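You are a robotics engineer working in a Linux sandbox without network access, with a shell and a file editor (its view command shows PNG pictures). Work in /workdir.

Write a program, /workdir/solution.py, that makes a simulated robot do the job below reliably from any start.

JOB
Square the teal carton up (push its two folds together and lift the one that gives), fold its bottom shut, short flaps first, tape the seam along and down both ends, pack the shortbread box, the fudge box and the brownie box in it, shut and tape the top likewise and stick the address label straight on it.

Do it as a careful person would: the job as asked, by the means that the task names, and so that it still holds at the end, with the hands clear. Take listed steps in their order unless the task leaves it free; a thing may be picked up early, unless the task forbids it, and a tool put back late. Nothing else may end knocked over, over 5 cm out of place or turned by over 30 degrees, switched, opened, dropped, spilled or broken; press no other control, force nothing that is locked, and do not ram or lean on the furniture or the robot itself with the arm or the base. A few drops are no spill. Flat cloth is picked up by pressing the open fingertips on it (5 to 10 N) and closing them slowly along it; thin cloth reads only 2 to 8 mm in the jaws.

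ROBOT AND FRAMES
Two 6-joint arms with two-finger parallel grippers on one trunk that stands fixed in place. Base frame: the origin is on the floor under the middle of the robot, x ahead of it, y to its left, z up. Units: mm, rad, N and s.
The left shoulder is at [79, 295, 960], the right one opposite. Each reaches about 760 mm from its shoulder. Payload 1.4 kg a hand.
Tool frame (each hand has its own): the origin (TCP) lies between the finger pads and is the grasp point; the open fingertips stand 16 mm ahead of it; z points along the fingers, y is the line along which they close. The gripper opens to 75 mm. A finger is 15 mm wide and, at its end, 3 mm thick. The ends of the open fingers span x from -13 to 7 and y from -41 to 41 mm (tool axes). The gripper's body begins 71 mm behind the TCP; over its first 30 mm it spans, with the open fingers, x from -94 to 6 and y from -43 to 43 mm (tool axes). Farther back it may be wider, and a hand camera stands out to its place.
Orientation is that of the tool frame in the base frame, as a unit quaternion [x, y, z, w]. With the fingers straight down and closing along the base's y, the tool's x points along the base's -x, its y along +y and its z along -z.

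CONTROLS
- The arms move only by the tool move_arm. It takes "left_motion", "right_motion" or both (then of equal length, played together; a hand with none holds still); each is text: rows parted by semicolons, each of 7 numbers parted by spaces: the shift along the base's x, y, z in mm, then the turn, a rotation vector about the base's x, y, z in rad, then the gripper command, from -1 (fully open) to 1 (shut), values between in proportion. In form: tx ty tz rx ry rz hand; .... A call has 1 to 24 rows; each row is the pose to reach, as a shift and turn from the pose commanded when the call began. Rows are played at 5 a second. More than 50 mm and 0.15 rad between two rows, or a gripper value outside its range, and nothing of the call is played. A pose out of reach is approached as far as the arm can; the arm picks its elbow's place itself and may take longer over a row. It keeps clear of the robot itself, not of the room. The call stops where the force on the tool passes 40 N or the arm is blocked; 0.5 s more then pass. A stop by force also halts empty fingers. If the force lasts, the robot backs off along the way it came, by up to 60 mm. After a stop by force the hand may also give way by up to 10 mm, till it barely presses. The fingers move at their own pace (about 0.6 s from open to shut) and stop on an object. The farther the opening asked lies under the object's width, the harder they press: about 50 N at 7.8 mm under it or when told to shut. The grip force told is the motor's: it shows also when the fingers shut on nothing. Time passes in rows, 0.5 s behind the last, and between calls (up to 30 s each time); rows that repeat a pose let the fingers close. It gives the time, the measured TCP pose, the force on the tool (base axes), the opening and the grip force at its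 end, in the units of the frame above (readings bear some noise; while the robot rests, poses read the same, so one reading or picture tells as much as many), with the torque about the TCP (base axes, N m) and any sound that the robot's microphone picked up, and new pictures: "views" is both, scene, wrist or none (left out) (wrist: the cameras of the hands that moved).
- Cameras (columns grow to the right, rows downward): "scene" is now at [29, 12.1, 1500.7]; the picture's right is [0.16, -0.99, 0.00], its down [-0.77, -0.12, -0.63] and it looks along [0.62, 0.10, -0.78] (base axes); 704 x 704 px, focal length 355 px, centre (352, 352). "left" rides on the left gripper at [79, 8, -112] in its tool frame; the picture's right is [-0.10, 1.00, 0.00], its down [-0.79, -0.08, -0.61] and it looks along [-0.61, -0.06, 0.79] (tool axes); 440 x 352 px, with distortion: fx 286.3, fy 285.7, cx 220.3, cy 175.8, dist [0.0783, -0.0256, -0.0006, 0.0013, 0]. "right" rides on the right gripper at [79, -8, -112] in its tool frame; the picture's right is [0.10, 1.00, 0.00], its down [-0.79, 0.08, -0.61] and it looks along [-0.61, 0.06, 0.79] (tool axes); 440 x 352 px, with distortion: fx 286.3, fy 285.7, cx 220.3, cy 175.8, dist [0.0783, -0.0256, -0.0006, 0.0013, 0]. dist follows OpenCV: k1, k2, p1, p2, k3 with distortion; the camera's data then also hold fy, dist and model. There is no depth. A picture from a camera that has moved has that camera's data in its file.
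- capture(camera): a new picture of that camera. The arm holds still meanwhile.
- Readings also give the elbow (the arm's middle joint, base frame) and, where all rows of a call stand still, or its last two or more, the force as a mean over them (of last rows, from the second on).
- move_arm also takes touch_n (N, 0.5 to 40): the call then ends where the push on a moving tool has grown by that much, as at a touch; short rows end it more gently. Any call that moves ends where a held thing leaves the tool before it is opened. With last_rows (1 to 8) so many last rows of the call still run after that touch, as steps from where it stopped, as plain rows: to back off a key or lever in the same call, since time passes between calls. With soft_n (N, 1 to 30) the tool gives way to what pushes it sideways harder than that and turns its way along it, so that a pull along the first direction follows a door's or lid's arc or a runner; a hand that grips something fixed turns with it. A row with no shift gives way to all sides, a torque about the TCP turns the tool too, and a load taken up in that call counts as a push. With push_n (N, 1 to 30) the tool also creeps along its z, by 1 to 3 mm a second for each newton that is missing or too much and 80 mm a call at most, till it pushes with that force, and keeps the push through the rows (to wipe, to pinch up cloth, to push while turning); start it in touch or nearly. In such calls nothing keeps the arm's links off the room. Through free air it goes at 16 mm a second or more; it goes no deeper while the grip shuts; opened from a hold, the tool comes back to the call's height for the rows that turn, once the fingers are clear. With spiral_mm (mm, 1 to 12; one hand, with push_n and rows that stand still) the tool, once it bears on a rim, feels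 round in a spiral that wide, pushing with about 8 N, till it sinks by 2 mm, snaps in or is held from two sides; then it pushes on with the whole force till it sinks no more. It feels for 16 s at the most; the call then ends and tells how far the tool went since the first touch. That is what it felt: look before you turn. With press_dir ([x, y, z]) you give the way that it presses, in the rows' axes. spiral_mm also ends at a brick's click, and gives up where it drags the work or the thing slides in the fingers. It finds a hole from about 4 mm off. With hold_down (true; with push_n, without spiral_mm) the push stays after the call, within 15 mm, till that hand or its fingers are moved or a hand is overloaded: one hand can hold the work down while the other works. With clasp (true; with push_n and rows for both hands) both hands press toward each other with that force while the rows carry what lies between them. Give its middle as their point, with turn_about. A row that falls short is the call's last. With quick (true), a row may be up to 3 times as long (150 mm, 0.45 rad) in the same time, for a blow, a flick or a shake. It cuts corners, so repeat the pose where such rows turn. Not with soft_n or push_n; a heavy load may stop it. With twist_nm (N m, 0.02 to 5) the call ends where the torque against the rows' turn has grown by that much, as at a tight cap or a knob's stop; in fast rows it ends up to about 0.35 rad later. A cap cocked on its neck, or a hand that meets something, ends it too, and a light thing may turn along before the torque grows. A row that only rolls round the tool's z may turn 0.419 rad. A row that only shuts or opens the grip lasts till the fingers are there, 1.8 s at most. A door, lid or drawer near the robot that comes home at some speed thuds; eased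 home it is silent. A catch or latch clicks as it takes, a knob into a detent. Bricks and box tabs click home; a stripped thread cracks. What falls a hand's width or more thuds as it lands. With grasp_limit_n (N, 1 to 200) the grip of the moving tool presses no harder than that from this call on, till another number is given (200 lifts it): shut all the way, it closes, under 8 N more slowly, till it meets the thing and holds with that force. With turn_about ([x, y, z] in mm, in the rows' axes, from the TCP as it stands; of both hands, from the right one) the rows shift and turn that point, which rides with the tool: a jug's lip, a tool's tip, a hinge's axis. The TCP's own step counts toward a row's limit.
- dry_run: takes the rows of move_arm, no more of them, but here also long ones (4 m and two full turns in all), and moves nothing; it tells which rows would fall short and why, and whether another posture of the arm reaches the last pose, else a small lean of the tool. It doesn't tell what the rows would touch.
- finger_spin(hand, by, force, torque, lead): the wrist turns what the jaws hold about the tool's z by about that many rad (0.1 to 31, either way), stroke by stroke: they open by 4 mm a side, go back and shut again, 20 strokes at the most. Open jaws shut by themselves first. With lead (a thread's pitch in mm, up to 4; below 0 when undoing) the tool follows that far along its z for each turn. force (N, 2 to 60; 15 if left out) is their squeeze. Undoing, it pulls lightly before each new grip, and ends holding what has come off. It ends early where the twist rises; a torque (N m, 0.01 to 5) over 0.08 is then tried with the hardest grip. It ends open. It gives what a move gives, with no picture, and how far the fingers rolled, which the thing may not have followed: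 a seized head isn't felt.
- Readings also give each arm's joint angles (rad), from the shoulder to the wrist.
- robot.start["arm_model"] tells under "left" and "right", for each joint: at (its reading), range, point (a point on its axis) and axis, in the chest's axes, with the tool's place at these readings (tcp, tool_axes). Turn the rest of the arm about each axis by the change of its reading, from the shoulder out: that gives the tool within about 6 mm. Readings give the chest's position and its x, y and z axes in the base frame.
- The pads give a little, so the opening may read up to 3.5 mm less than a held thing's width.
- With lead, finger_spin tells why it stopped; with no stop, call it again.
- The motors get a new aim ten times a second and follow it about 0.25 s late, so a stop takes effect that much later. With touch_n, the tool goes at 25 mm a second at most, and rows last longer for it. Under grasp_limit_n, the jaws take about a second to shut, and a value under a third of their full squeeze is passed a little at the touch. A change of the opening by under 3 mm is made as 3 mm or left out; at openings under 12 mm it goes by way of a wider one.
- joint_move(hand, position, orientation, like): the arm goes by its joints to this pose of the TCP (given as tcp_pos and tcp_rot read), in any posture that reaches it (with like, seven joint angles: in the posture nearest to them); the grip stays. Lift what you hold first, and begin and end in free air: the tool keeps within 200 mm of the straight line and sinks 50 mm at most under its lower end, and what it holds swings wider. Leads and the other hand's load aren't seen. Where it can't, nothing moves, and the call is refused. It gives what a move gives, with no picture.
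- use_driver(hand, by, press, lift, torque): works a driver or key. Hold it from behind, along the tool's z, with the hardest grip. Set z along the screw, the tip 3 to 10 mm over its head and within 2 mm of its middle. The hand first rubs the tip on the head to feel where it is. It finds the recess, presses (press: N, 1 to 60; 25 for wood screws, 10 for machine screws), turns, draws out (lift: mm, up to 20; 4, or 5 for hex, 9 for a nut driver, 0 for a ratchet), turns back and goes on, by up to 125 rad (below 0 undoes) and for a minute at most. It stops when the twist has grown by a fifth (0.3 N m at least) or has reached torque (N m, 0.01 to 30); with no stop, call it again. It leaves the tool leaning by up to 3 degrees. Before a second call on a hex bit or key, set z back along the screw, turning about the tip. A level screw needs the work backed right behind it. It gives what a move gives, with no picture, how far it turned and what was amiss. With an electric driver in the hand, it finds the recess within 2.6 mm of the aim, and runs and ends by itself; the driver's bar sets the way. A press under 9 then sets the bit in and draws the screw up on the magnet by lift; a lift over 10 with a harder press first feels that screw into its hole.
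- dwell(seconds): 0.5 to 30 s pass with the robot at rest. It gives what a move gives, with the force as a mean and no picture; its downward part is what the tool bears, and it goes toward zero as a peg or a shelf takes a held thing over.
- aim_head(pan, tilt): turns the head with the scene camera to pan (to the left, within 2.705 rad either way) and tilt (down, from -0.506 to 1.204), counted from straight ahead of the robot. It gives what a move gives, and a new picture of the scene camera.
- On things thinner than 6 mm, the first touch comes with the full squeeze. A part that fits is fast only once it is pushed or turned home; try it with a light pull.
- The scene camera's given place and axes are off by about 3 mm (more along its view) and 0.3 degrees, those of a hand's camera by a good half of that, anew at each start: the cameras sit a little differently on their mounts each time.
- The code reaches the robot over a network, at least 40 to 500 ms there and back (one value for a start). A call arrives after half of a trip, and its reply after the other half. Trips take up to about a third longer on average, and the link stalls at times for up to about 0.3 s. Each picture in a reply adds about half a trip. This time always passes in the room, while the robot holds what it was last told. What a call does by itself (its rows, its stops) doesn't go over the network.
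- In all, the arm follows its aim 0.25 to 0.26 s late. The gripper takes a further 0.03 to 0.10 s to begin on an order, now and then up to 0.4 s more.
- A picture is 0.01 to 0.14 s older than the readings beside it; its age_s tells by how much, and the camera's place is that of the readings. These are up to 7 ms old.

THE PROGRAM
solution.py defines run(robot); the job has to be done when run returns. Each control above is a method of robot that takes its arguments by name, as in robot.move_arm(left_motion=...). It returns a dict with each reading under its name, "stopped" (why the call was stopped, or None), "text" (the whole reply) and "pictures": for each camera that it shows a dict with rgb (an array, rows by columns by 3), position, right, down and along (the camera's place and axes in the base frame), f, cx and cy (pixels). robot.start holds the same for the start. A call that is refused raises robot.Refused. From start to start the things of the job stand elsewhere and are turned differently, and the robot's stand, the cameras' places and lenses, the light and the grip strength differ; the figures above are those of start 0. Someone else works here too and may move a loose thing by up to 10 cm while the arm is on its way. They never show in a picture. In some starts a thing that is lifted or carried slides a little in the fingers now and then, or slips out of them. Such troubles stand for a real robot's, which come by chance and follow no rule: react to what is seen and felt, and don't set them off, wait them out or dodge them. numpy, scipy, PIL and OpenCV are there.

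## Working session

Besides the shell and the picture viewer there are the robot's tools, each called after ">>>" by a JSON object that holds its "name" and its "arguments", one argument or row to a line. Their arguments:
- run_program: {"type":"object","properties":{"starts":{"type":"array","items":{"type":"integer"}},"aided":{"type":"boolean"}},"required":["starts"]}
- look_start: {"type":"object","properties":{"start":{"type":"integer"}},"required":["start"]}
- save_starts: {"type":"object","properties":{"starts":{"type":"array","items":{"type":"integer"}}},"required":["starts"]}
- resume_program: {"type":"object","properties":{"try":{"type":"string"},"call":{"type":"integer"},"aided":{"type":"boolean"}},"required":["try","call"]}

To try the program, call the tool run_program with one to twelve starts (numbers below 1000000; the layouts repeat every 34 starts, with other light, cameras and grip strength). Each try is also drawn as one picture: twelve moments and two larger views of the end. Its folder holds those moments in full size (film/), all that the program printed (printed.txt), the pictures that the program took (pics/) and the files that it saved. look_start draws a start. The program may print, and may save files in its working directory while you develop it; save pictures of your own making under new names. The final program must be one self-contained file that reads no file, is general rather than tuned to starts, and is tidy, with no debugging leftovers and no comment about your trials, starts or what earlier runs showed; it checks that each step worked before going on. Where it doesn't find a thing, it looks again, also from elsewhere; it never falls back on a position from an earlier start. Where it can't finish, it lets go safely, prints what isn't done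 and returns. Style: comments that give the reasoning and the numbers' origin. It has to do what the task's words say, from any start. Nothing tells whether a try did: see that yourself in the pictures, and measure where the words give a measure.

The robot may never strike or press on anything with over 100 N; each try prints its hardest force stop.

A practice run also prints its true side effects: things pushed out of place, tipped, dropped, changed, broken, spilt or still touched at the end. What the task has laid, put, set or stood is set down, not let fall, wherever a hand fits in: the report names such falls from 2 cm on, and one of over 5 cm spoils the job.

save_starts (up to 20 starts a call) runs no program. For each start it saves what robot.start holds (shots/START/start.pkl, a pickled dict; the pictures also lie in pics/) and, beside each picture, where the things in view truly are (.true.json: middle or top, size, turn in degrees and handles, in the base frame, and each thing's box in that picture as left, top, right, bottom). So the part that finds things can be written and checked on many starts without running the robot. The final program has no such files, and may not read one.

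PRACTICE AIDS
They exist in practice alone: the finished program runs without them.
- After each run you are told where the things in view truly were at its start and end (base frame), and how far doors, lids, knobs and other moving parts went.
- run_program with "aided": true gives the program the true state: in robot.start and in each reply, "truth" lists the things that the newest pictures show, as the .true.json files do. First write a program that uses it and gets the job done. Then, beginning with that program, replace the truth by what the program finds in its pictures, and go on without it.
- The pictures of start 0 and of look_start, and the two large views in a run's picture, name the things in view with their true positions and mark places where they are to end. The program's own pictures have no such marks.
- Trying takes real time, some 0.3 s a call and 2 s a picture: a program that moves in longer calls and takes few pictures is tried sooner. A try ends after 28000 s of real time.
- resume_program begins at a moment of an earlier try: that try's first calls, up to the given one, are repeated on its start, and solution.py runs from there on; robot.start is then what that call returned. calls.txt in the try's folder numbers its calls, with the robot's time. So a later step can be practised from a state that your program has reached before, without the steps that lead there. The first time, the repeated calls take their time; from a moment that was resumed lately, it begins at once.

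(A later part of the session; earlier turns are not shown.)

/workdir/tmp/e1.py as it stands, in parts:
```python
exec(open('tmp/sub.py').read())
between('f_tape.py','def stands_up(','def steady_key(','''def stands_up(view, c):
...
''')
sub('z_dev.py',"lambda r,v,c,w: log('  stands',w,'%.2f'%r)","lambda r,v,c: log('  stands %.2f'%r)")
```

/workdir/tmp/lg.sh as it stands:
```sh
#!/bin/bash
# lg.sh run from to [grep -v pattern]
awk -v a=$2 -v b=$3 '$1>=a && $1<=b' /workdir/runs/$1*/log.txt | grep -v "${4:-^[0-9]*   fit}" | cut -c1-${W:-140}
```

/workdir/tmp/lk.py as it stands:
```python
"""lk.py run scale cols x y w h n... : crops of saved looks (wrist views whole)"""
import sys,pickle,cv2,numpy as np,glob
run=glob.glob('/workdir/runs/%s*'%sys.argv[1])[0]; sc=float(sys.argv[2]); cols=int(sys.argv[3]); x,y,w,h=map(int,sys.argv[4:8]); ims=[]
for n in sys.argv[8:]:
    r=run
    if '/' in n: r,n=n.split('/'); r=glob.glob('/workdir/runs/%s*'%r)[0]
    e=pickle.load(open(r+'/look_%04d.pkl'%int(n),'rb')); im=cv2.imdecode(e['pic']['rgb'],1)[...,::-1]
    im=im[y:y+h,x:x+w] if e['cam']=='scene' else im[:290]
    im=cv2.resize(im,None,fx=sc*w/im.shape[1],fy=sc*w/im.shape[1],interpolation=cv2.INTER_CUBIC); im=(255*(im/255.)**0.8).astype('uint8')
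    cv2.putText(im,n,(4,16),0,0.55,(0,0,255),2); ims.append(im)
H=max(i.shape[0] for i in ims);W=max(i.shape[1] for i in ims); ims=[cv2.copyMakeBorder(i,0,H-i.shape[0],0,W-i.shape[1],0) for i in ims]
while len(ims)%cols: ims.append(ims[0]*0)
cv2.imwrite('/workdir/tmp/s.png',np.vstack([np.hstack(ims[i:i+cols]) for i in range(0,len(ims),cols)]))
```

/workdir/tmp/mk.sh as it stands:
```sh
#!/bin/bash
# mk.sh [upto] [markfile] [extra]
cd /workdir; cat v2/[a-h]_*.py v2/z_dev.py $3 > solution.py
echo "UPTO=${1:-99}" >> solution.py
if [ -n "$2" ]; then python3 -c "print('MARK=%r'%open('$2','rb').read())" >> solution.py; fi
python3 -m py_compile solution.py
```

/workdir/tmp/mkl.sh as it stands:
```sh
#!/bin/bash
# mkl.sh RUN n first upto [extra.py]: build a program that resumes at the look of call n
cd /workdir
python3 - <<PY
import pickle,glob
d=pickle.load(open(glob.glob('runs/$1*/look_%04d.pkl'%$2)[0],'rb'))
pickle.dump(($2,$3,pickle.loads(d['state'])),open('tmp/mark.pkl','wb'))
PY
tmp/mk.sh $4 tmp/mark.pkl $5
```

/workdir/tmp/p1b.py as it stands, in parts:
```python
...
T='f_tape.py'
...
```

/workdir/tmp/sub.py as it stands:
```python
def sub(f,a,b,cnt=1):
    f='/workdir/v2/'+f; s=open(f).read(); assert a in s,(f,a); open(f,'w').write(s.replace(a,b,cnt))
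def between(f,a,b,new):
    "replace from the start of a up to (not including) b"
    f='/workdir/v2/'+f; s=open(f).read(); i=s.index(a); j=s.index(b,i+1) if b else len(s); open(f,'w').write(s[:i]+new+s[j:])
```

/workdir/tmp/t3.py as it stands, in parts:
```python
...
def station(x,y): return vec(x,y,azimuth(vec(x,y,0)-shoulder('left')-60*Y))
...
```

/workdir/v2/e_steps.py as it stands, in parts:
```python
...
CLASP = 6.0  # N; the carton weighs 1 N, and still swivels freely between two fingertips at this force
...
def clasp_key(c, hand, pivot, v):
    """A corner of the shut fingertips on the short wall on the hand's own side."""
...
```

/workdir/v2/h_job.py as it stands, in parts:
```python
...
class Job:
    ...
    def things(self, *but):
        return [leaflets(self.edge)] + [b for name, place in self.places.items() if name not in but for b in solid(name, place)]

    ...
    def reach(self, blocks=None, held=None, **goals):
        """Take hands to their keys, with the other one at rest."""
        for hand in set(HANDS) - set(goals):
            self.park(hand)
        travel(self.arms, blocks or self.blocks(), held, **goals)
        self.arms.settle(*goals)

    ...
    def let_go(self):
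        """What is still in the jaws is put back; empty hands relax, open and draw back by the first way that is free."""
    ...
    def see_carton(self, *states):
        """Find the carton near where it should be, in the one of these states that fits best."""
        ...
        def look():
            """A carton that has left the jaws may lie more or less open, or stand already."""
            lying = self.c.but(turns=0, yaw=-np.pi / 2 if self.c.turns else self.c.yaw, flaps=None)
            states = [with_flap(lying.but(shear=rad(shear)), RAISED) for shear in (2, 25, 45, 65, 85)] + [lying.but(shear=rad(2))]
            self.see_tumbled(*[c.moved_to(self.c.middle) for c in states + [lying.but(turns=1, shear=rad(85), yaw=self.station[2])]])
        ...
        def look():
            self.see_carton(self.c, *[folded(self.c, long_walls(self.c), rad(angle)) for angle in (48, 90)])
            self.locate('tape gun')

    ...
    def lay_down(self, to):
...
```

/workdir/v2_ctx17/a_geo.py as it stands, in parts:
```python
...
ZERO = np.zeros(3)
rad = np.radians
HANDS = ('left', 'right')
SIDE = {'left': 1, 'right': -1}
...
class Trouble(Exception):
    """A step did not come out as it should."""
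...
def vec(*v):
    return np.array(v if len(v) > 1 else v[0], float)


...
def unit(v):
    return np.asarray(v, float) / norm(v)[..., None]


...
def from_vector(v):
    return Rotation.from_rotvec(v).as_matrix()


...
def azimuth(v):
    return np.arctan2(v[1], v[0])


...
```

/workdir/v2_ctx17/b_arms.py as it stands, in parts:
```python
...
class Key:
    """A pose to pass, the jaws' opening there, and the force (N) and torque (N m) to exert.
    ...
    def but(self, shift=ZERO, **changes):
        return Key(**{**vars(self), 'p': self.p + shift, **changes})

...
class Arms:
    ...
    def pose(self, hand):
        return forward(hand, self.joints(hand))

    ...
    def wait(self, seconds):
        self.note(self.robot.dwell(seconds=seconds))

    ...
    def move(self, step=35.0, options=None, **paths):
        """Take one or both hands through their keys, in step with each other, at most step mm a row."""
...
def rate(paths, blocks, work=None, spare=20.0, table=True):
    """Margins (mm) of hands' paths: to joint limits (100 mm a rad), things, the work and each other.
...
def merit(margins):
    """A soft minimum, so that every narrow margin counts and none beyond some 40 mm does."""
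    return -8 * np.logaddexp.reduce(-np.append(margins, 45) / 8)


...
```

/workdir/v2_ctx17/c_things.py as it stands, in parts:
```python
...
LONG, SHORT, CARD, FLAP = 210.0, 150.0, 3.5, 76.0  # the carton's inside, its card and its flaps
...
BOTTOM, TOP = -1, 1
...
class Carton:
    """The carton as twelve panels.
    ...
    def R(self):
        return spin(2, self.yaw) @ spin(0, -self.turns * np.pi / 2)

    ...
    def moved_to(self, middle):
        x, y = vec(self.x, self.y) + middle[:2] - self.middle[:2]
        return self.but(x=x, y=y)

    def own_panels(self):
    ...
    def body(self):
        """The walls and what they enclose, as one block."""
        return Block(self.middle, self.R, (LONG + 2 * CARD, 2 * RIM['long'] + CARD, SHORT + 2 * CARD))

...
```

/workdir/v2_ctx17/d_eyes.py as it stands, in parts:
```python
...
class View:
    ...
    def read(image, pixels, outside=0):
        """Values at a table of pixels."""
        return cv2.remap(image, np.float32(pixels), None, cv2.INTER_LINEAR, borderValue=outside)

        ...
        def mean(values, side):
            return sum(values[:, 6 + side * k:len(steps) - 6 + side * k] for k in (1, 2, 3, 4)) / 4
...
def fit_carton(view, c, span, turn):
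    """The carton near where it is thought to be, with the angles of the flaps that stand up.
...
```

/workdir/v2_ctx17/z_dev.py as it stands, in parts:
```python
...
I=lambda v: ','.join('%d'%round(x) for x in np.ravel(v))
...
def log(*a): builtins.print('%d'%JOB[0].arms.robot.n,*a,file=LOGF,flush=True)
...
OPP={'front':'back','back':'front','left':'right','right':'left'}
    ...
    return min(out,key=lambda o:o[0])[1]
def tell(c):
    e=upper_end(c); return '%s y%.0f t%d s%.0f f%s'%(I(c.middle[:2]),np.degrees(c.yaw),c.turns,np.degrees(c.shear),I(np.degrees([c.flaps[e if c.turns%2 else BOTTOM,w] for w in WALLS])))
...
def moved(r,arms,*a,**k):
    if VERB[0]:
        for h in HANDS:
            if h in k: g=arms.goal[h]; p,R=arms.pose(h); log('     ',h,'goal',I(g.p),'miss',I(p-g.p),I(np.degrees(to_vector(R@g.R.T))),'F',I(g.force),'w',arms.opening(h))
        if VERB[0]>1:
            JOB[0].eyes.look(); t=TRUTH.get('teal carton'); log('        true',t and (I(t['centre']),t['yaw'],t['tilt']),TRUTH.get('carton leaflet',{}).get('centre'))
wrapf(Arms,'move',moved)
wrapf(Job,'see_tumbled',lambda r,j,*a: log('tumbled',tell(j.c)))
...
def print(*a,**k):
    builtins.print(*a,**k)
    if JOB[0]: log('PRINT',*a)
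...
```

View /workdir/tmp/s.png

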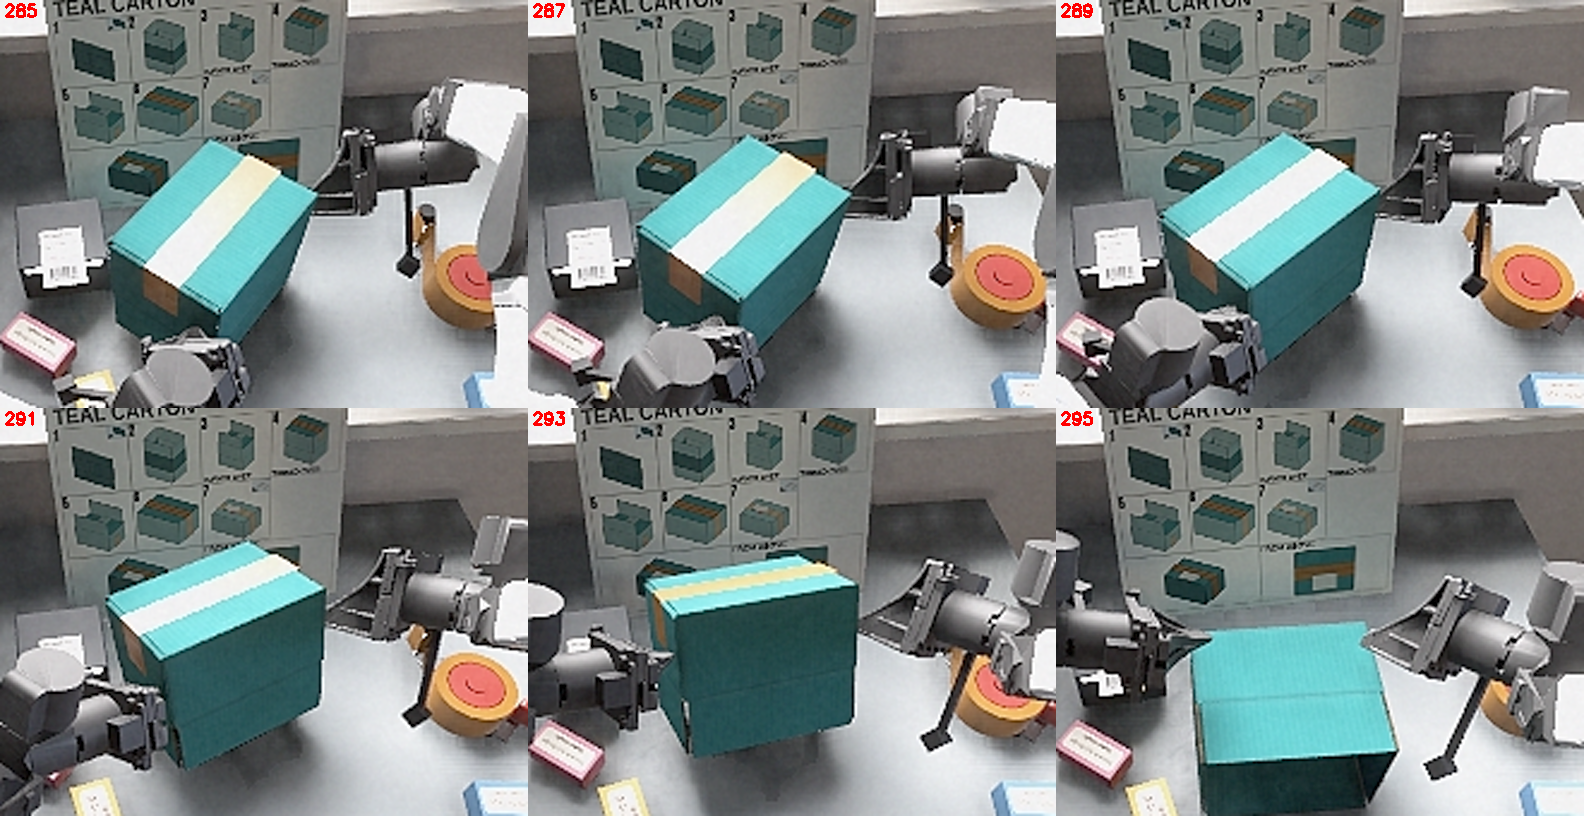

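```bash
cd /workdir && python3 tmp/lk.py 106_start67 2.2 3 260 250 240 190 310 313 331 333 351 354 372 375 378
```

```text
(no output)
```

View /workdir/tmp/s.png

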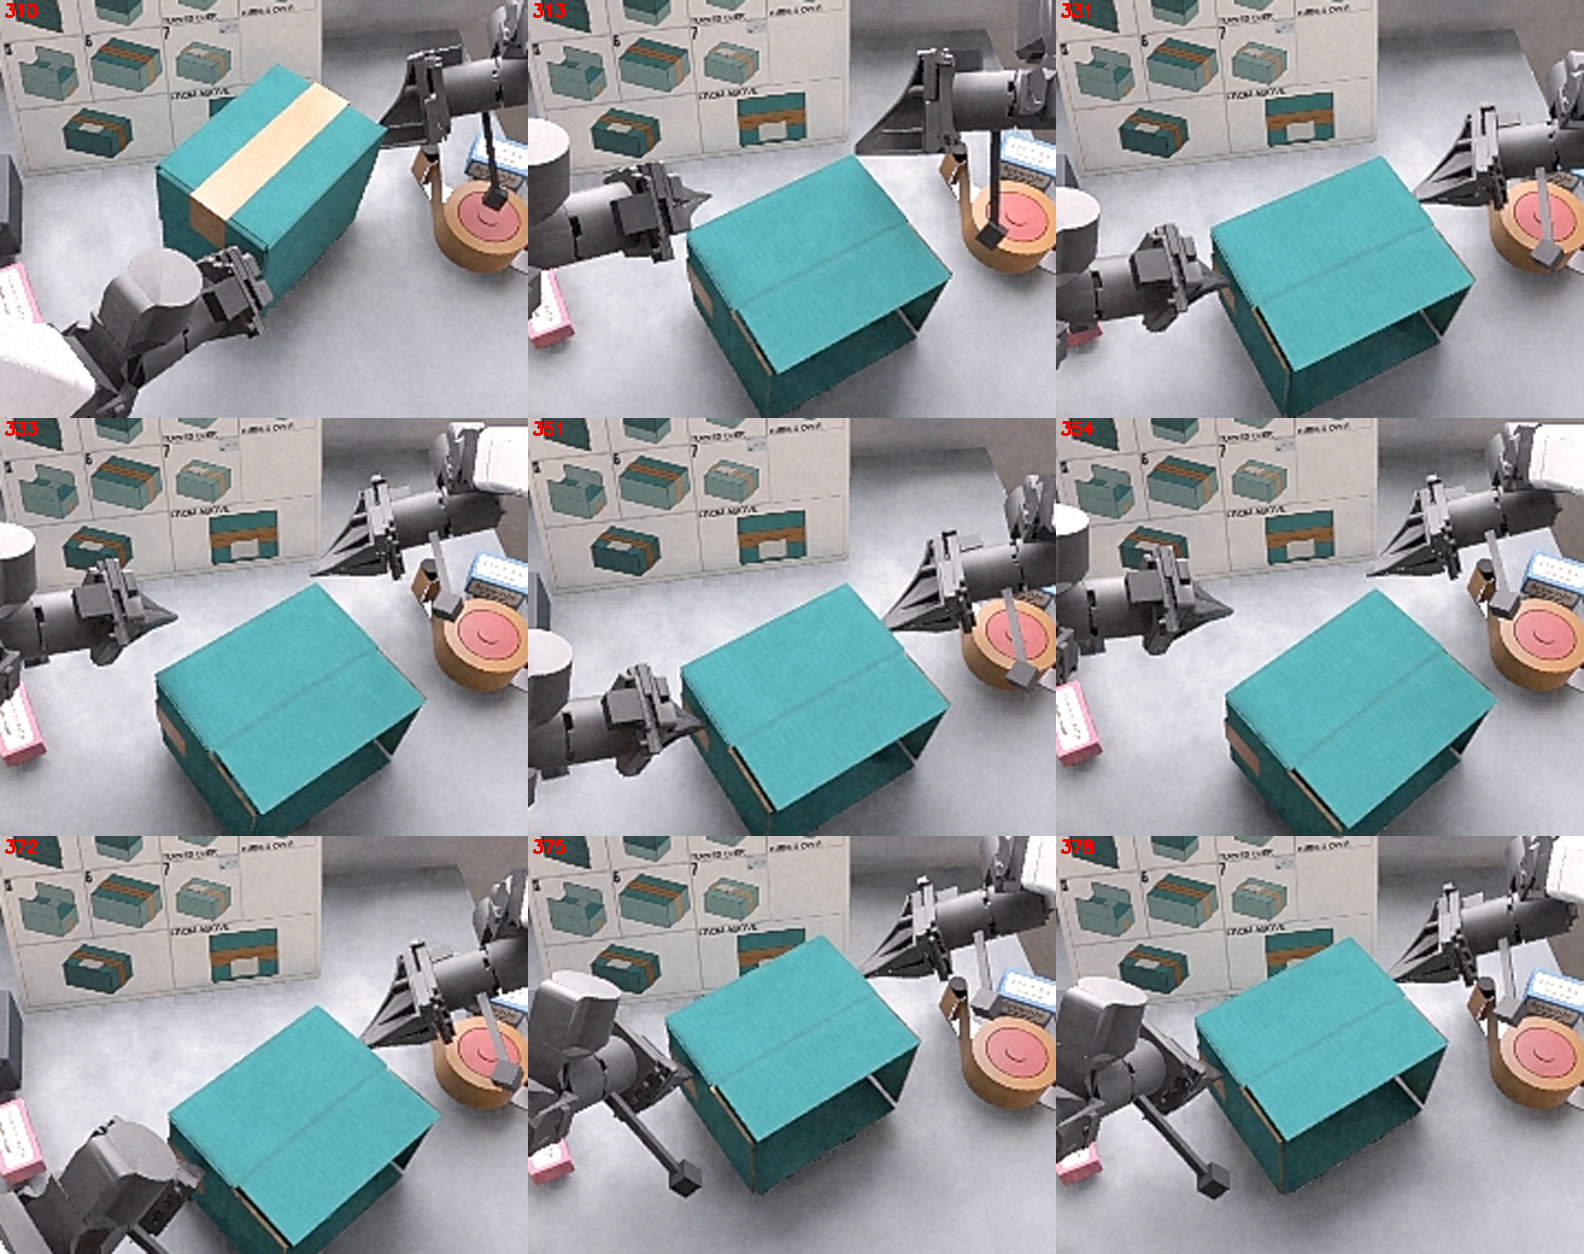

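```bash
cd /workdir && python3 - <<'E'
exec(open('tmp/sub.py').read())
sub('z_dev.py',"""            JOB[0].eyes.look(); t=TRUTH.get('teal carton'); log('        true',t and (I(t['centre']),t['yaw'],t['tilt']),TRUTH.get('carton leaflet',{}).get('centre'))
""","""            JOB[0].eyes.look(); P=true_pose(TRUTH,JOB[0].c)
            log('        true',P and (I(P[0]),'yaw %d roll %d turn %d'%tuple(np.degrees([azimuth(P[1][:,0]),np.arcsin(P[1][2,0]),np.arctan2(-P[1][2,1],P[1][2,2])])),P[2],[I((arms.pose(h)[0]-P[0])@P[1]) for h in HANDS]))
""")
sub('z_dev.py',"def tell(c):","""def true_pose(T,c0):
    c=Carton(0,0,0,0,np.pi/2); P={}
    for n,t in T.items():
        w=n.split()
        if not n.startswith('teal carton') or 'centre' not in t: continue
        if n.endswith('flap'): k=(TOP if w[3]=='top' else BOTTOM),OPP[w[2]]; c.flaps[k]=rad(t['now']); P[k]=t['centre']
        elif n.endswith('wall'): P[OPP[w[2]]]=t['centre']
        elif n=='teal carton': P['back']=t['centre']
    if len(P)<3: return None
    B=c.own_panels(); a=vec([B[k].middle-c.rise/2 for k in P]); b=vec(list(P.values()))
    r,e=Rotation.align_vectors(b-b.mean(0),a-a.mean(0)); R=r.as_matrix()
    return b.mean(0)-R@a.mean(0),R,'%d/%.0f'%(len(P),e)
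def tell(c):""")
E
cat > tmp/x3.py <<'E'
def prelude(job):
    c=job.c
    job.lay_down(c.but(yaw=rad(-66)).moved_to(vec(457,-120)))
    raise Trouble('end')
E
python3 - <<'E'
import pickle,glob
print(sorted(glob.glob('/workdir/runs/106_start67/look_03[12]*')))
E
cat > tmp/x3.py <<'E'
def prelude(job):
    job.c=c=fit_carton(job.eyes.look(),job.c,30,0.2)[0]
    job.lay_down(c.but(yaw=job.station[2]-rad(16)).moved_to(job.station+(5,30,0)))
    raise Trouble('end')
E
tmp/mkl.sh 106_start67 326 5 6 tmp/x3.py
```

```text
['/workdir/runs/106_start67/look_0310.pkl', '/workdir/runs/106_start67/look_0313.pkl', '/workdir/runs/106_start67/look_0320.pkl', '/workdir/runs/106_start67/look_0323.pkl', '/workdir/runs/106_start67/look_0326.pkl', '/workdir/runs/106_start67/look_0328.pkl', '/workdir/runs/106_start67/look_0329.pkl']
```

>>> {"name": "resume_program", "arguments": {
  "try": "106_start67",
  "call": 326,
  "aided": true
}}

```text
start 67: the program ran to its end; ended at 983 s after 15 calls; force stops 0; side effects: oc carton back bottom is still touched; picture: runs/108_start67/film.png
truly, at the start (base frame, mm): teal carton middle [398.0, -3.0, 742.0], turned -84.0 degrees; shortbread box middle [249.0, 246.0, 759.0], turned -123.0 degrees; teal carton inside top [353.0, -7.0, 818.0], turned -84.0 degrees; fudge box middle [397.0, 188.0, 756.0], turned -162.0 degrees; brownie box middle [557.0, 11.0, 758.0], turned -85.0 degrees; address label middle [488.0, 247.0, 815.0], turned -89.0 degrees; red tape gun middle [417.0, -335.0, 769.0], turned 2.0 degrees; label feeder middle [526.0, 248.0, 777.0], turned -89.0 degrees; red-dotted tree biscuit middle [455.0, 392.0, 779.0], turned 0.0 degrees; swirl lollipop middle [348.0, 458.0, 779.0], turned -90.0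 degrees; teal carton right bottom flap middle [331.0, -190.0, 744.0], turned to -0.0 degrees (shut 90.0, open 0.0); teal carton left bottom flap middle [310.0, 19.0, 748.0], turned to 0.0 degrees (shut 90.0, open 0.0); teal carton left wall middle [395.0, 27.0, 748.0], turned to 2.0 degrees (shut 90.0, open 0.0); peppermint stick middle [301.0, 458.0, 772.0], turned 0.0 degrees; green-dotted tree biscuit middle [455.0, 436.0, 783.0], turned 0.0 degrees; teal carton back bottom flap middle [324.0, -161.0, 751.0], turned to 0.0 degrees (shut 90.0, open 0.0)
truly, at the end (base frame, mm): teal carton middle [377.0, -102.0, 742.0], turned 114.0 degrees; shortbread box middle [249.0, 246.0, 759.0], turned -123.0 degrees; fudge box middle [397.0, 188.0, 756.0], turned -162.0 degrees; brownie box middle [550.0, -463.0, 758.0], turned -119.0 degrees; address label middle [488.0, 247.0, 815.0], turned -89.0 degrees; teal carton left bottom flap middle [448.0, -146.0, 819.0], turned to 89.9 degrees (shut 90.0, open 0.0); teal carton left wall middle [421.0, -200.0, 819.0], turned to 89.8 degrees (shut 90.0, open 0.0); teal carton back bottom flap middle [423.0, -81.0, 857.0], turned to 90.2 degrees (shut 90.0, open 0.0); teal carton back wall middle [377.0, -102.0, 895.0], turned to 90.2 degrees (shut 90.0, open 0.0); teal carton left top flap middle [343.0, -234.0, 819.0], turned to 0.3 degrees (shut 90.0, open 0.0); teal carton front bottom flap middle [423.0, -82.0, 780.0], turned to 90.2 degrees (shut 90.0, open 0.0); teal carton back top flap middle [296.0, -138.0, 895.0], turned to 0.9 degrees (shut 90.0, open 0.0); teal carton front top flap middle [296.0, -138.0, 742.0], turned to 0.9 degrees (shut 90.0, open 0.0); carton leaflet middle [705.0, -17.0, 873.0], turned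 -87.0 degrees; label feeder middle [526.0, 248.0, 777.0], turned -89.0 degrees; red-dotted tree biscuit middle [455.0, 392.0, 779.0], turned 0.0 degrees
truly, parts that move: teal carton right bottom flap turns from 90 (shut) to 0 (open) degrees: -0 at the start, -2.3 to 139.7 on the way, 89.9 at the end; teal carton left bottom flap turns from 90 (shut) to 0 (open) degrees: 0 at the start, 0 to 135.3 on the way, 89.9 at the end; teal carton left wall turns from 90 (shut) to 0 (open) degrees: 2 at the start, 2 to 135 on the way, 89.8 at the end; teal carton back bottom flap turns from 90 (shut) to 0 (open) degrees: 0 at the start, -60.1 to 90.3 on the way, 90.2 at the end; teal carton front bottom flap turns from 90 (shut) to 0 (open) degrees: 0 at the start, -1.5 to 90.3 on the way, 90.2 at the end; teal carton left top flap turns from 90 (shut) to 0 (open) degrees: 0 at the start, 0 to 0.3 on the way, 0.3 at the end; teal carton front top flap turns from 90 (shut) to 0 (open) degrees: 0 at the start, 0 to 2.3 on the way, 0.9 at the end; teal carton back wall turns from 90 (shut) to 0 (open) degrees: 178 at the start, 45 to 178 on the way, 90.2 at the end
TROUBLE Trouble('the carton slipped from between the hands') [('prelude', 2776), ('lay_down', 2527)]
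```

```bash
cd /workdir && W=150 tmp/lg.sh 108_start67 0 999 'carton [0-9]\|  fit'
```

```text
327 LAY_DOWN
327    plan_lay_down 42,46,88,28,96,35,48,127,26,100,152,38
328       left goal 337,7,874 miss 0,1,-3 0,1,0 F 0,0,0 w 0.0
328       right goal 438,-233,871 miss 3,-2,2 0,-2,0 F 0,0,0 w 0.0
329         true ('390,-109,819', 'yaw -66 roll 0 turn 179', '11/2', ['-129,2,-53', '135,5,-54'])
331       left goal 347,-16,874 miss -1,5,-6 1,1,1 F 2,-5,0 w 0.0
331       right goal 428,-210,871 miss 0,-2,-2 0,0,-1 F -2,5,0 w 0.0
332         true ('391,-105,819', 'yaw -68 roll 0 turn 179', '12/2', ['-104,7,-49', '113,4,-51'])
333       left goal 354,-15,875 miss 0,6,-7 1,1,1 F 2,-5,0 w 0.0
333       right goal 435,-209,872 miss -1,-3,0 0,0,0 F -2,5,0 w 0.0
334         true ('392,-107,819', 'yaw -69 roll 0 turn 179', '12/2', ['-104,1,-50', '113,-2,-53'])
335       left goal 365,-14,879 miss -1,5,-7 1,1,1 F 2,-5,0 w 0.0
335       right goal 447,-207,873 miss -1,-2,0 1,1,-1 F -2,5,0 w 0.0
336         true ('394,-108,819', 'yaw -69 roll 0 turn 179', '12/2', ['-104,-7,-53', '113,-13,-54'])
337       left goal 382,-11,882 miss -1,5,-5 1,1,1 F 3,-5,0 w 0.0
337       right goal 466,-204,875 miss 1,-3,0 0,0,-1 F -3,5,0 w 0.0
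338         true ('395,-113,819', 'yaw -68 roll 0 turn 179', '12/2', ['-104,-26,-59', '113,-32,-57'])
339       left goal 400,-9,885 miss 7,-3,14 -1,-2,0 F 3,-5,0 w 0.0
339       right goal 485,-201,877 miss -13,19,1 2,4,2 F -3,5,0 w 0.0
340         true ('377,-102,819', 'yaw -65 roll 0 turn 179', '12/2', ['-70,-64,-80', '111,-53,-59'])
340 PRINT TROUBLE Trouble('the carton slipped from between the hands') [('prelude', 2776), ('lay_down', 2527)]
340 PRINT
```

```bash
cd /workdir && cat > tmp/u5.py <<'E'
exec(open('/workdir/tmp/lib2.py').read())
c=Carton(400,-100,-0.8,1,np.pi/2)
for name,v,res in (('107',(0.22,0.25,-0.1,-0.99,0.41,0.69),'L+16 R-11'),('50',(0.18,0.27,-0.19,-1.05,0.33,0.72),'L+20 R-11'),('94',(-0.09,0.28,0.49,-0.93,0.46,0.61),'L+16 R-9'),('36',(-0.13,0.33,0.53,-1.,0.44,0.72),'lost'),('67a',(-0.1,0.33,0.58,-0.97,0.41,0.75),'lost'),('67b',(-0.19,0.33,0.24,-0.64,0.43,1.63),'both slide'),('67d',(0.47,0.67,-1.27,-0.63,0.51,1.75),'L-9 R+7'),('69',(-0.29,0.31,-1.49,-1.13,0.36,0.97),'L+3 R-8'),('80',(-0.09,0.29,-1.18,-1.19,0.26,0.96),'L+3 R-6')):
    s=''
    for h in HANDS:
        k=clasp_key(c,h,c.middle,vec(v)); s+='  %s %s'%(h[0],(unit(k.force)@k.R).round(2))
    print('%4s'%name,s,res)
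E
python3 tmp/u5.py; grep -n "def plan_steady" -A22 v2/f_tape.py; grep -n "def plan_press" -A22 v2/*.py
```

```text
 107   l [-0.22 -0.24  0.95]  r [0.36 0.78 0.5 ] L+16 R-11
  50   l [-0.22 -0.23  0.95]  r [0.45 0.76 0.47] L+20 R-11
  94   l [-0.2   0.21  0.96]  r [0.24 0.81 0.54] L+16 R-9
  36   l [-0.21  0.27  0.94]  r [0.38 0.78 0.49] lost
 67a   l [-0.21  0.26  0.94]  r [0.4  0.76 0.52] lost
 67b   l [-0.26  0.26  0.93]  r [0.62 0.3  0.73] both slide
 67d   l [ 0.27 -0.66  0.7 ]  r [0.65 0.28 0.71] L-9 R+7
  69   l [-0.31 -0.27  0.91]  r [0.66 0.64 0.4 ] L+3 R-8
  80   l [-0.19 -0.23  0.95]  r [0.71 0.61 0.36] L+3 R-6
129:def plan_steady(c, things):
130-    way = (0, ROLLER, rad(118)), (WALL + 10, 18, LAST_PITCH), (WALL, -LEG, LAST_PITCH)
131-    keys = [tape_key(c, vec(x, 0, z), pitch, -4 * Z, gun_skew(c)) for x, z, pitch in way]
132-    body, gun = [c.body()], gun_held()
133-
134-    def margins(_, v):
135-        key = steady_key(c, v)
136-        hand = arm_balls('left', solve('left', [key])[0], np.zeros(1))[0]
137-        gap = min((cdist(k.p + gun[:, :3] @ k.R.T, hand) - RADII - gun[:, 3:]).min() for k in keys)
138-        return np.r_[rate({'left': [key] * 3, 'right': keys}, things, lambda i: body, 25), gap]
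139-    choices = [(None, [70, 55, -0.55, 0.55, roll], [20, 40, -1.2, 0.45, -2], [80, 58, 0.3, 1.3, 2]) for roll in (-1.3, -0.5, 0.3)]
140-    _, v, margin = best_of(margins, choices, 150)
141-    return steady_key(c, v), margin
142-
143-
144-class Roller:
145-    """Leads the gun's roller by the joints' readings, in the seam's axes, and listens to the tape."""
146-
147-    def __init__(self, arms, c):
148-        self.arms, self.c = arms, c
149-        self.offset, self.skew, self.heard = np.zeros(3), 0.0, ''
150-
151-    def place(self):
v2/f_tape.py:246:def plan_press(points, turns, width, blocks, ways, hands=HANDS):
v2/f_tape.py-247-    """The hand and its keys for pressing on these points; ways are the ranges of the azimuths in which it may point."""
v2/f_tape.py-248-    def margins(hand, v):
v2/f_tape.py-249-        keys = press_keys(points[::len(points) - 1], turns[::len(turns) - 1], width, -6 * Z, v)
v2/f_tape.py-250-        return np.r_[rate({hand: keys + [k.but(40 * Z, force=ZERO) for k in keys]}, blocks, spare=25, table=False), 30 * v[1]]
v2/f_tape.py-251-    choices = [(hand, [(low + high) / 2, dip], [low, 0.6], [high, 1.5]) for hand in hands for low, high in ways for dip in (0.85, 1.3)]
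v2/f_tape.py-252-    hand, v, margin = best_of(margins, choices, 50)
v2/f_tape.py-253-    return hand, press_keys(points, turns, width, ZERO, v), margin
```

```bash
cd /workdir && cat > tmp/x4.py <<'E'
def slant_key(c,hand,al,ph):
    inward=SIDE[hand]*c.R[:,0]; pivot=c.middle+c.R@vec(0,0,-35); out=[]
    for s in (1,-1):
        n=vec(np.sin(al)*np.cos(ph),s*np.sin(al)*np.sin(ph),np.cos(al))
        R0=Rotation.align_vectors([inward],[n])[0].as_matrix()
        for psi in np.linspace(0,2*np.pi,36,endpoint=False):
            R=from_vector(psi*inward)@R0
            k=Key(pivot-(LONG/2+CARD)*inward+R@(np.clip(n*3,-1,1)*(7,3,0)),R,0,CLASP*inward)
            out.append((merit(rate({hand:[k.but(-25*inward,force=ZERO),k]},JOB[0].things(),lambda i:[c.body()],30)),len(out),k))
    m,_,k=max(out); return m,k
def prelude(job):
    arms=job.arms; job.c=fit_carton(job.eyes.look(),job.c,30,0.2)[0]
    for L,R_ in TESTS:
        try:
            c=job.c; pl={'left':slant_key(c,'left',*rad(L)),'right':slant_key(c,'right',*rad(R_))}; K={h:p[1] for h,p in pl.items()}
            if min(p[0] for p in pl.values())<0: log('skip',L,R_,[int(p[0]) for p in pl.values()]); continue
            off={h:[k.but(-g*unit(k.force),force=ZERO) for g in (25,0)] for h,k in K.items()}
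            job.reach(**{h:o[0] for h,o in off.items()})
            arms.move(8,**{h:[off[h][1],K[h]] for h in HANDS})
            def where():
                job.eyes.look(); P=true_pose(TRUTH,c); return P,{h:(arms.pose(h)[0]-P[0])@P[1] for h in HANDS}
            P0,a=where(); arms.move(4,**{h:K[h].but(16*Z,weight=0.5) for h in HANDS}); arms.wait(1.5); P1,b=where()
            log('TEST',L,R_,'slip L',I(b['left']-a['left']),'R',I(b['right']-a['right']),'rise',I([P1[0][2]-P0[0][2]]),'roll %d turn %d'%tuple(np.degrees([np.arcsin(P1[1][2,0]),np.arctan2(-P1[1][2,1],P1[1][2,2])])),'span',I([b['right'][0]-b['left'][0]]),'up in tool',*[K[h].R[2].round(1) for h in HANDS])
            arms.move(5,**{h:K[h].but(-2*Z) for h in HANDS}); arms.move(8,**{h:off[h][::-1] for h in HANDS})
            job.c=fit_carton(job.eyes.look(),c,20,0.2)[0]
        except Exception as e: log('fail',L,R_,repr(e)); job.let_go(); job.see_carton()
    raise Trouble('end')
TESTS=[((20,135),(45,25)),((20,180),(45,0)),((20,90),(45,45)),((20,45),(45,65)),((20,0),(45,90)),((35,0),(60,0)),((35,45),(60,25)),((35,90),(60,45)),((45,20),(60,65)),((45,68),(60,85)),((12,135),(68,44)),((28,110),(52,10)),((28,20),(52,55)),((50,45),(68,20))]
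E
tmp/mkl.sh 106_start67 326 5 6 tmp/x4.py
```

```text
(no output)
```

>>> {"name": "resume_program", "arguments": {
  "try": "106_start67",
  "call": 326,
  "aided": true
}}

```text
start 67: the program ran to its end; ended at 1178 s after 113 calls; force stops 0; side effects: none; picture: runs/109_start67/film.png
truly, at the start (base frame, mm): teal carton middle [398.0, -3.0, 742.0], turned -84.0 degrees; shortbread box middle [249.0, 246.0, 759.0], turned -123.0 degrees; teal carton inside top [353.0, -7.0, 818.0], turned -84.0 degrees; fudge box middle [397.0, 188.0, 756.0], turned -162.0 degrees; brownie box middle [557.0, 11.0, 758.0], turned -85.0 degrees; address label middle [488.0, 247.0, 815.0], turned -89.0 degrees; red tape gun middle [417.0, -335.0, 769.0], turned 2.0 degrees; label feeder middle [526.0, 248.0, 777.0], turned -89.0 degrees; red-dotted tree biscuit middle [455.0, 392.0, 779.0], turned 0.0 degrees; swirl lollipop middle [348.0, 458.0, 779.0], turned -90.0 degrees; teal carton right bottom flap middle [331.0, -190.0, 744.0], turned to -0.0 degrees (shut 90.0, open 0.0); teal carton left bottom flap middle [310.0, 19.0, 748.0], turned to 0.0 degrees (shut 90.0, open 0.0); teal carton left wall middle [395.0, 27.0, 748.0], turned to 2.0 degrees (shut 90.0, open 0.0); peppermint stick middle [301.0, 458.0, 772.0], turned 0.0 degrees; green-dotted tree biscuit middle [455.0, 436.0, 783.0], turned 0.0 degrees; teal carton back bottom flap middle [324.0, -161.0, 751.0], turned to 0.0 degrees (shut 90.0, open 0.0)
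truly, at the end (base frame, mm): teal carton middle [387.0, -94.0, 742.0], turned 112.0 degrees; teal carton left wall middle [427.0, -193.0, 819.0], turned to 89.8 degrees (shut 90.0, open 0.0); teal carton left top flap middle [348.0, -225.0, 819.0], turned to 0.2 degrees (shut 90.0, open 0.0); teal carton back wall middle [387.0, -94.0, 895.0], turned to 90.2 degrees (shut 90.0, open 0.0); teal carton back top flap middle [304.0, -127.0, 895.0], turned to 0.8 degrees (shut 90.0, open 0.0); teal carton front top flap middle [304.0, -127.0, 742.0], turned to 1.0 degrees (shut 90.0, open 0.0); red tape gun middle [426.0, -434.0, 769.0], turned 50.0 degrees; carton leaflet middle [705.0, -17.0, 873.0], turned -87.0 degrees; biscuit holder middle [410.0, 458.0, 755.0], turned -90.0 degrees
truly, parts that move: teal carton right bottom flap turns from 90 (shut) to 0 (open) degrees: -0 at the start, -0 to -0 on the way, -0 at the end; teal carton left bottom flap turns from 90 (shut) to 0 (open) degrees: 0 at the start, 0 to 0 on the way, 0 at the end; teal carton left wall turns from 90 (shut) to 0 (open) degrees: 2 at the start, 2 to 89.8 on the way, 89.8 at the end; teal carton back bottom flap turns from 90 (shut) to 0 (open) degrees: 0 at the start, 0 to 0 on the way, 0 at the end; teal carton left top flap turns from 90 (shut) to 0 (open) degrees: 0.3 at the start, 0.2 to 0.3 on the way, 0.2 at the end; teal carton right wall turns from 90 (shut) to 0 (open) degrees: 89.8 at the start, 89.8 to 89.8 on the way, 89.8 at the end; teal carton right top flap turns from 90 (shut) to 0 (open) degrees: 0 at the start, 0 to 0 on the way, 0 at the end; teal carton back wall turns from 90 (shut) to 0 (open) degrees: 90.2 at the start, 90.2 to 90.2 on the way, 90.2 at the end
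TROUBLE Trouble('end') [('prelude', 2800)]
```

```bash
cd /workdir && W=190 tmp/lg.sh 109_start67 0 999 'carton [0-9]\|  fit'
```

```text
333 TEST (20, 135) (45, 25) slip L 0,1,-1 R -1,-7,-11 rise 8 roll -1 turn 177 span 216 up in tool [-0.  -1.  -0.3] [ 0.3  0.8 -0.6]
342 TEST (20, 180) (45, 0) slip L 0,1,-17 R 0,-2,-16 rise 0 roll 0 turn 179 span 218 up in tool [-0.9 -0.2 -0.3] [ 0.7  0.3 -0.7]
351 TEST (20, 90) (45, 45) slip L 0,2,-10 R -1,1,0 rise 10 roll 3 turn 177 span 215 up in tool [ 0.2 -0.9 -0.3] [ 0.1  0.8 -0.6]
360 TEST (20, 45) (45, 65) slip L 0,1,-13 R -1,1,1 rise 11 roll 2 turn 177 span 215 up in tool [ 0.4 -0.9 -0.3] [-0.2  0.8 -0.6]
363 skip (20, 0) (45, 90) [-6, 24]
363 skip (35, 0) (60, 0) [-6, 17]
369 TEST (35, 45) (60, 25) slip L 0,-5,-12 R -1,0,0 rise 10 roll 3 turn 177 span 218 up in tool [ 0.2 -0.8 -0.5] [ 0.2  0.6 -0.8]
378 TEST (35, 90) (60, 45) slip L 0,0,0 R 0,1,-1 rise 15 roll 0 turn 178 span 216 up in tool [ 0.2 -0.8 -0.6] [-0.   0.7 -0.8]
387 TEST (45, 20) (60, 65) slip L 0,3,-16 R 0,0,0 rise 8 roll 2 turn -179 span 217 up in tool [ 0.1 -0.9 -0.4] [-0.2  0.6 -0.8]
396 TEST (45, 68) (60, 85) slip L 0,-1,0 R 0,0,1 rise 16 roll 0 turn 178 span 216 up in tool [ 0.2 -0.7 -0.7] [-0.4  0.5 -0.8]
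405 TEST (12, 135) (68, 44) slip L -1,1,0 R -1,1,0 rise 15 roll 0 turn 179 span 217 up in tool [-0.5 -0.9 -0.2] [ 0.2  0.3 -0.9]
415 TEST (28, 110) (52, 10) slip L 0,-1,-17 R 0,-1,-18 rise 0 roll 0 turn 179 span 217 up in tool [-0.7  0.5 -0.4] [ 0.5  0.5 -0.7]
425 TEST (28, 20) (52, 55) slip L 0,1,-1 R 0,1,0 rise 12 roll 0 turn 179 span 216 up in tool [-0.2  1.  -0.1] [-0.1  0.7 -0.7]
435 TEST (50, 45) (68, 20) slip L -1,0,0 R 0,0,-1 rise 16 roll 0 turn 174 span 220 up in tool [ 0.1 -0.7 -0.7] [ 0.3  0.3 -0.9]
438 PRINT TROUBLE Trouble('end') [('prelude', 2800)]
438 PRINT
```

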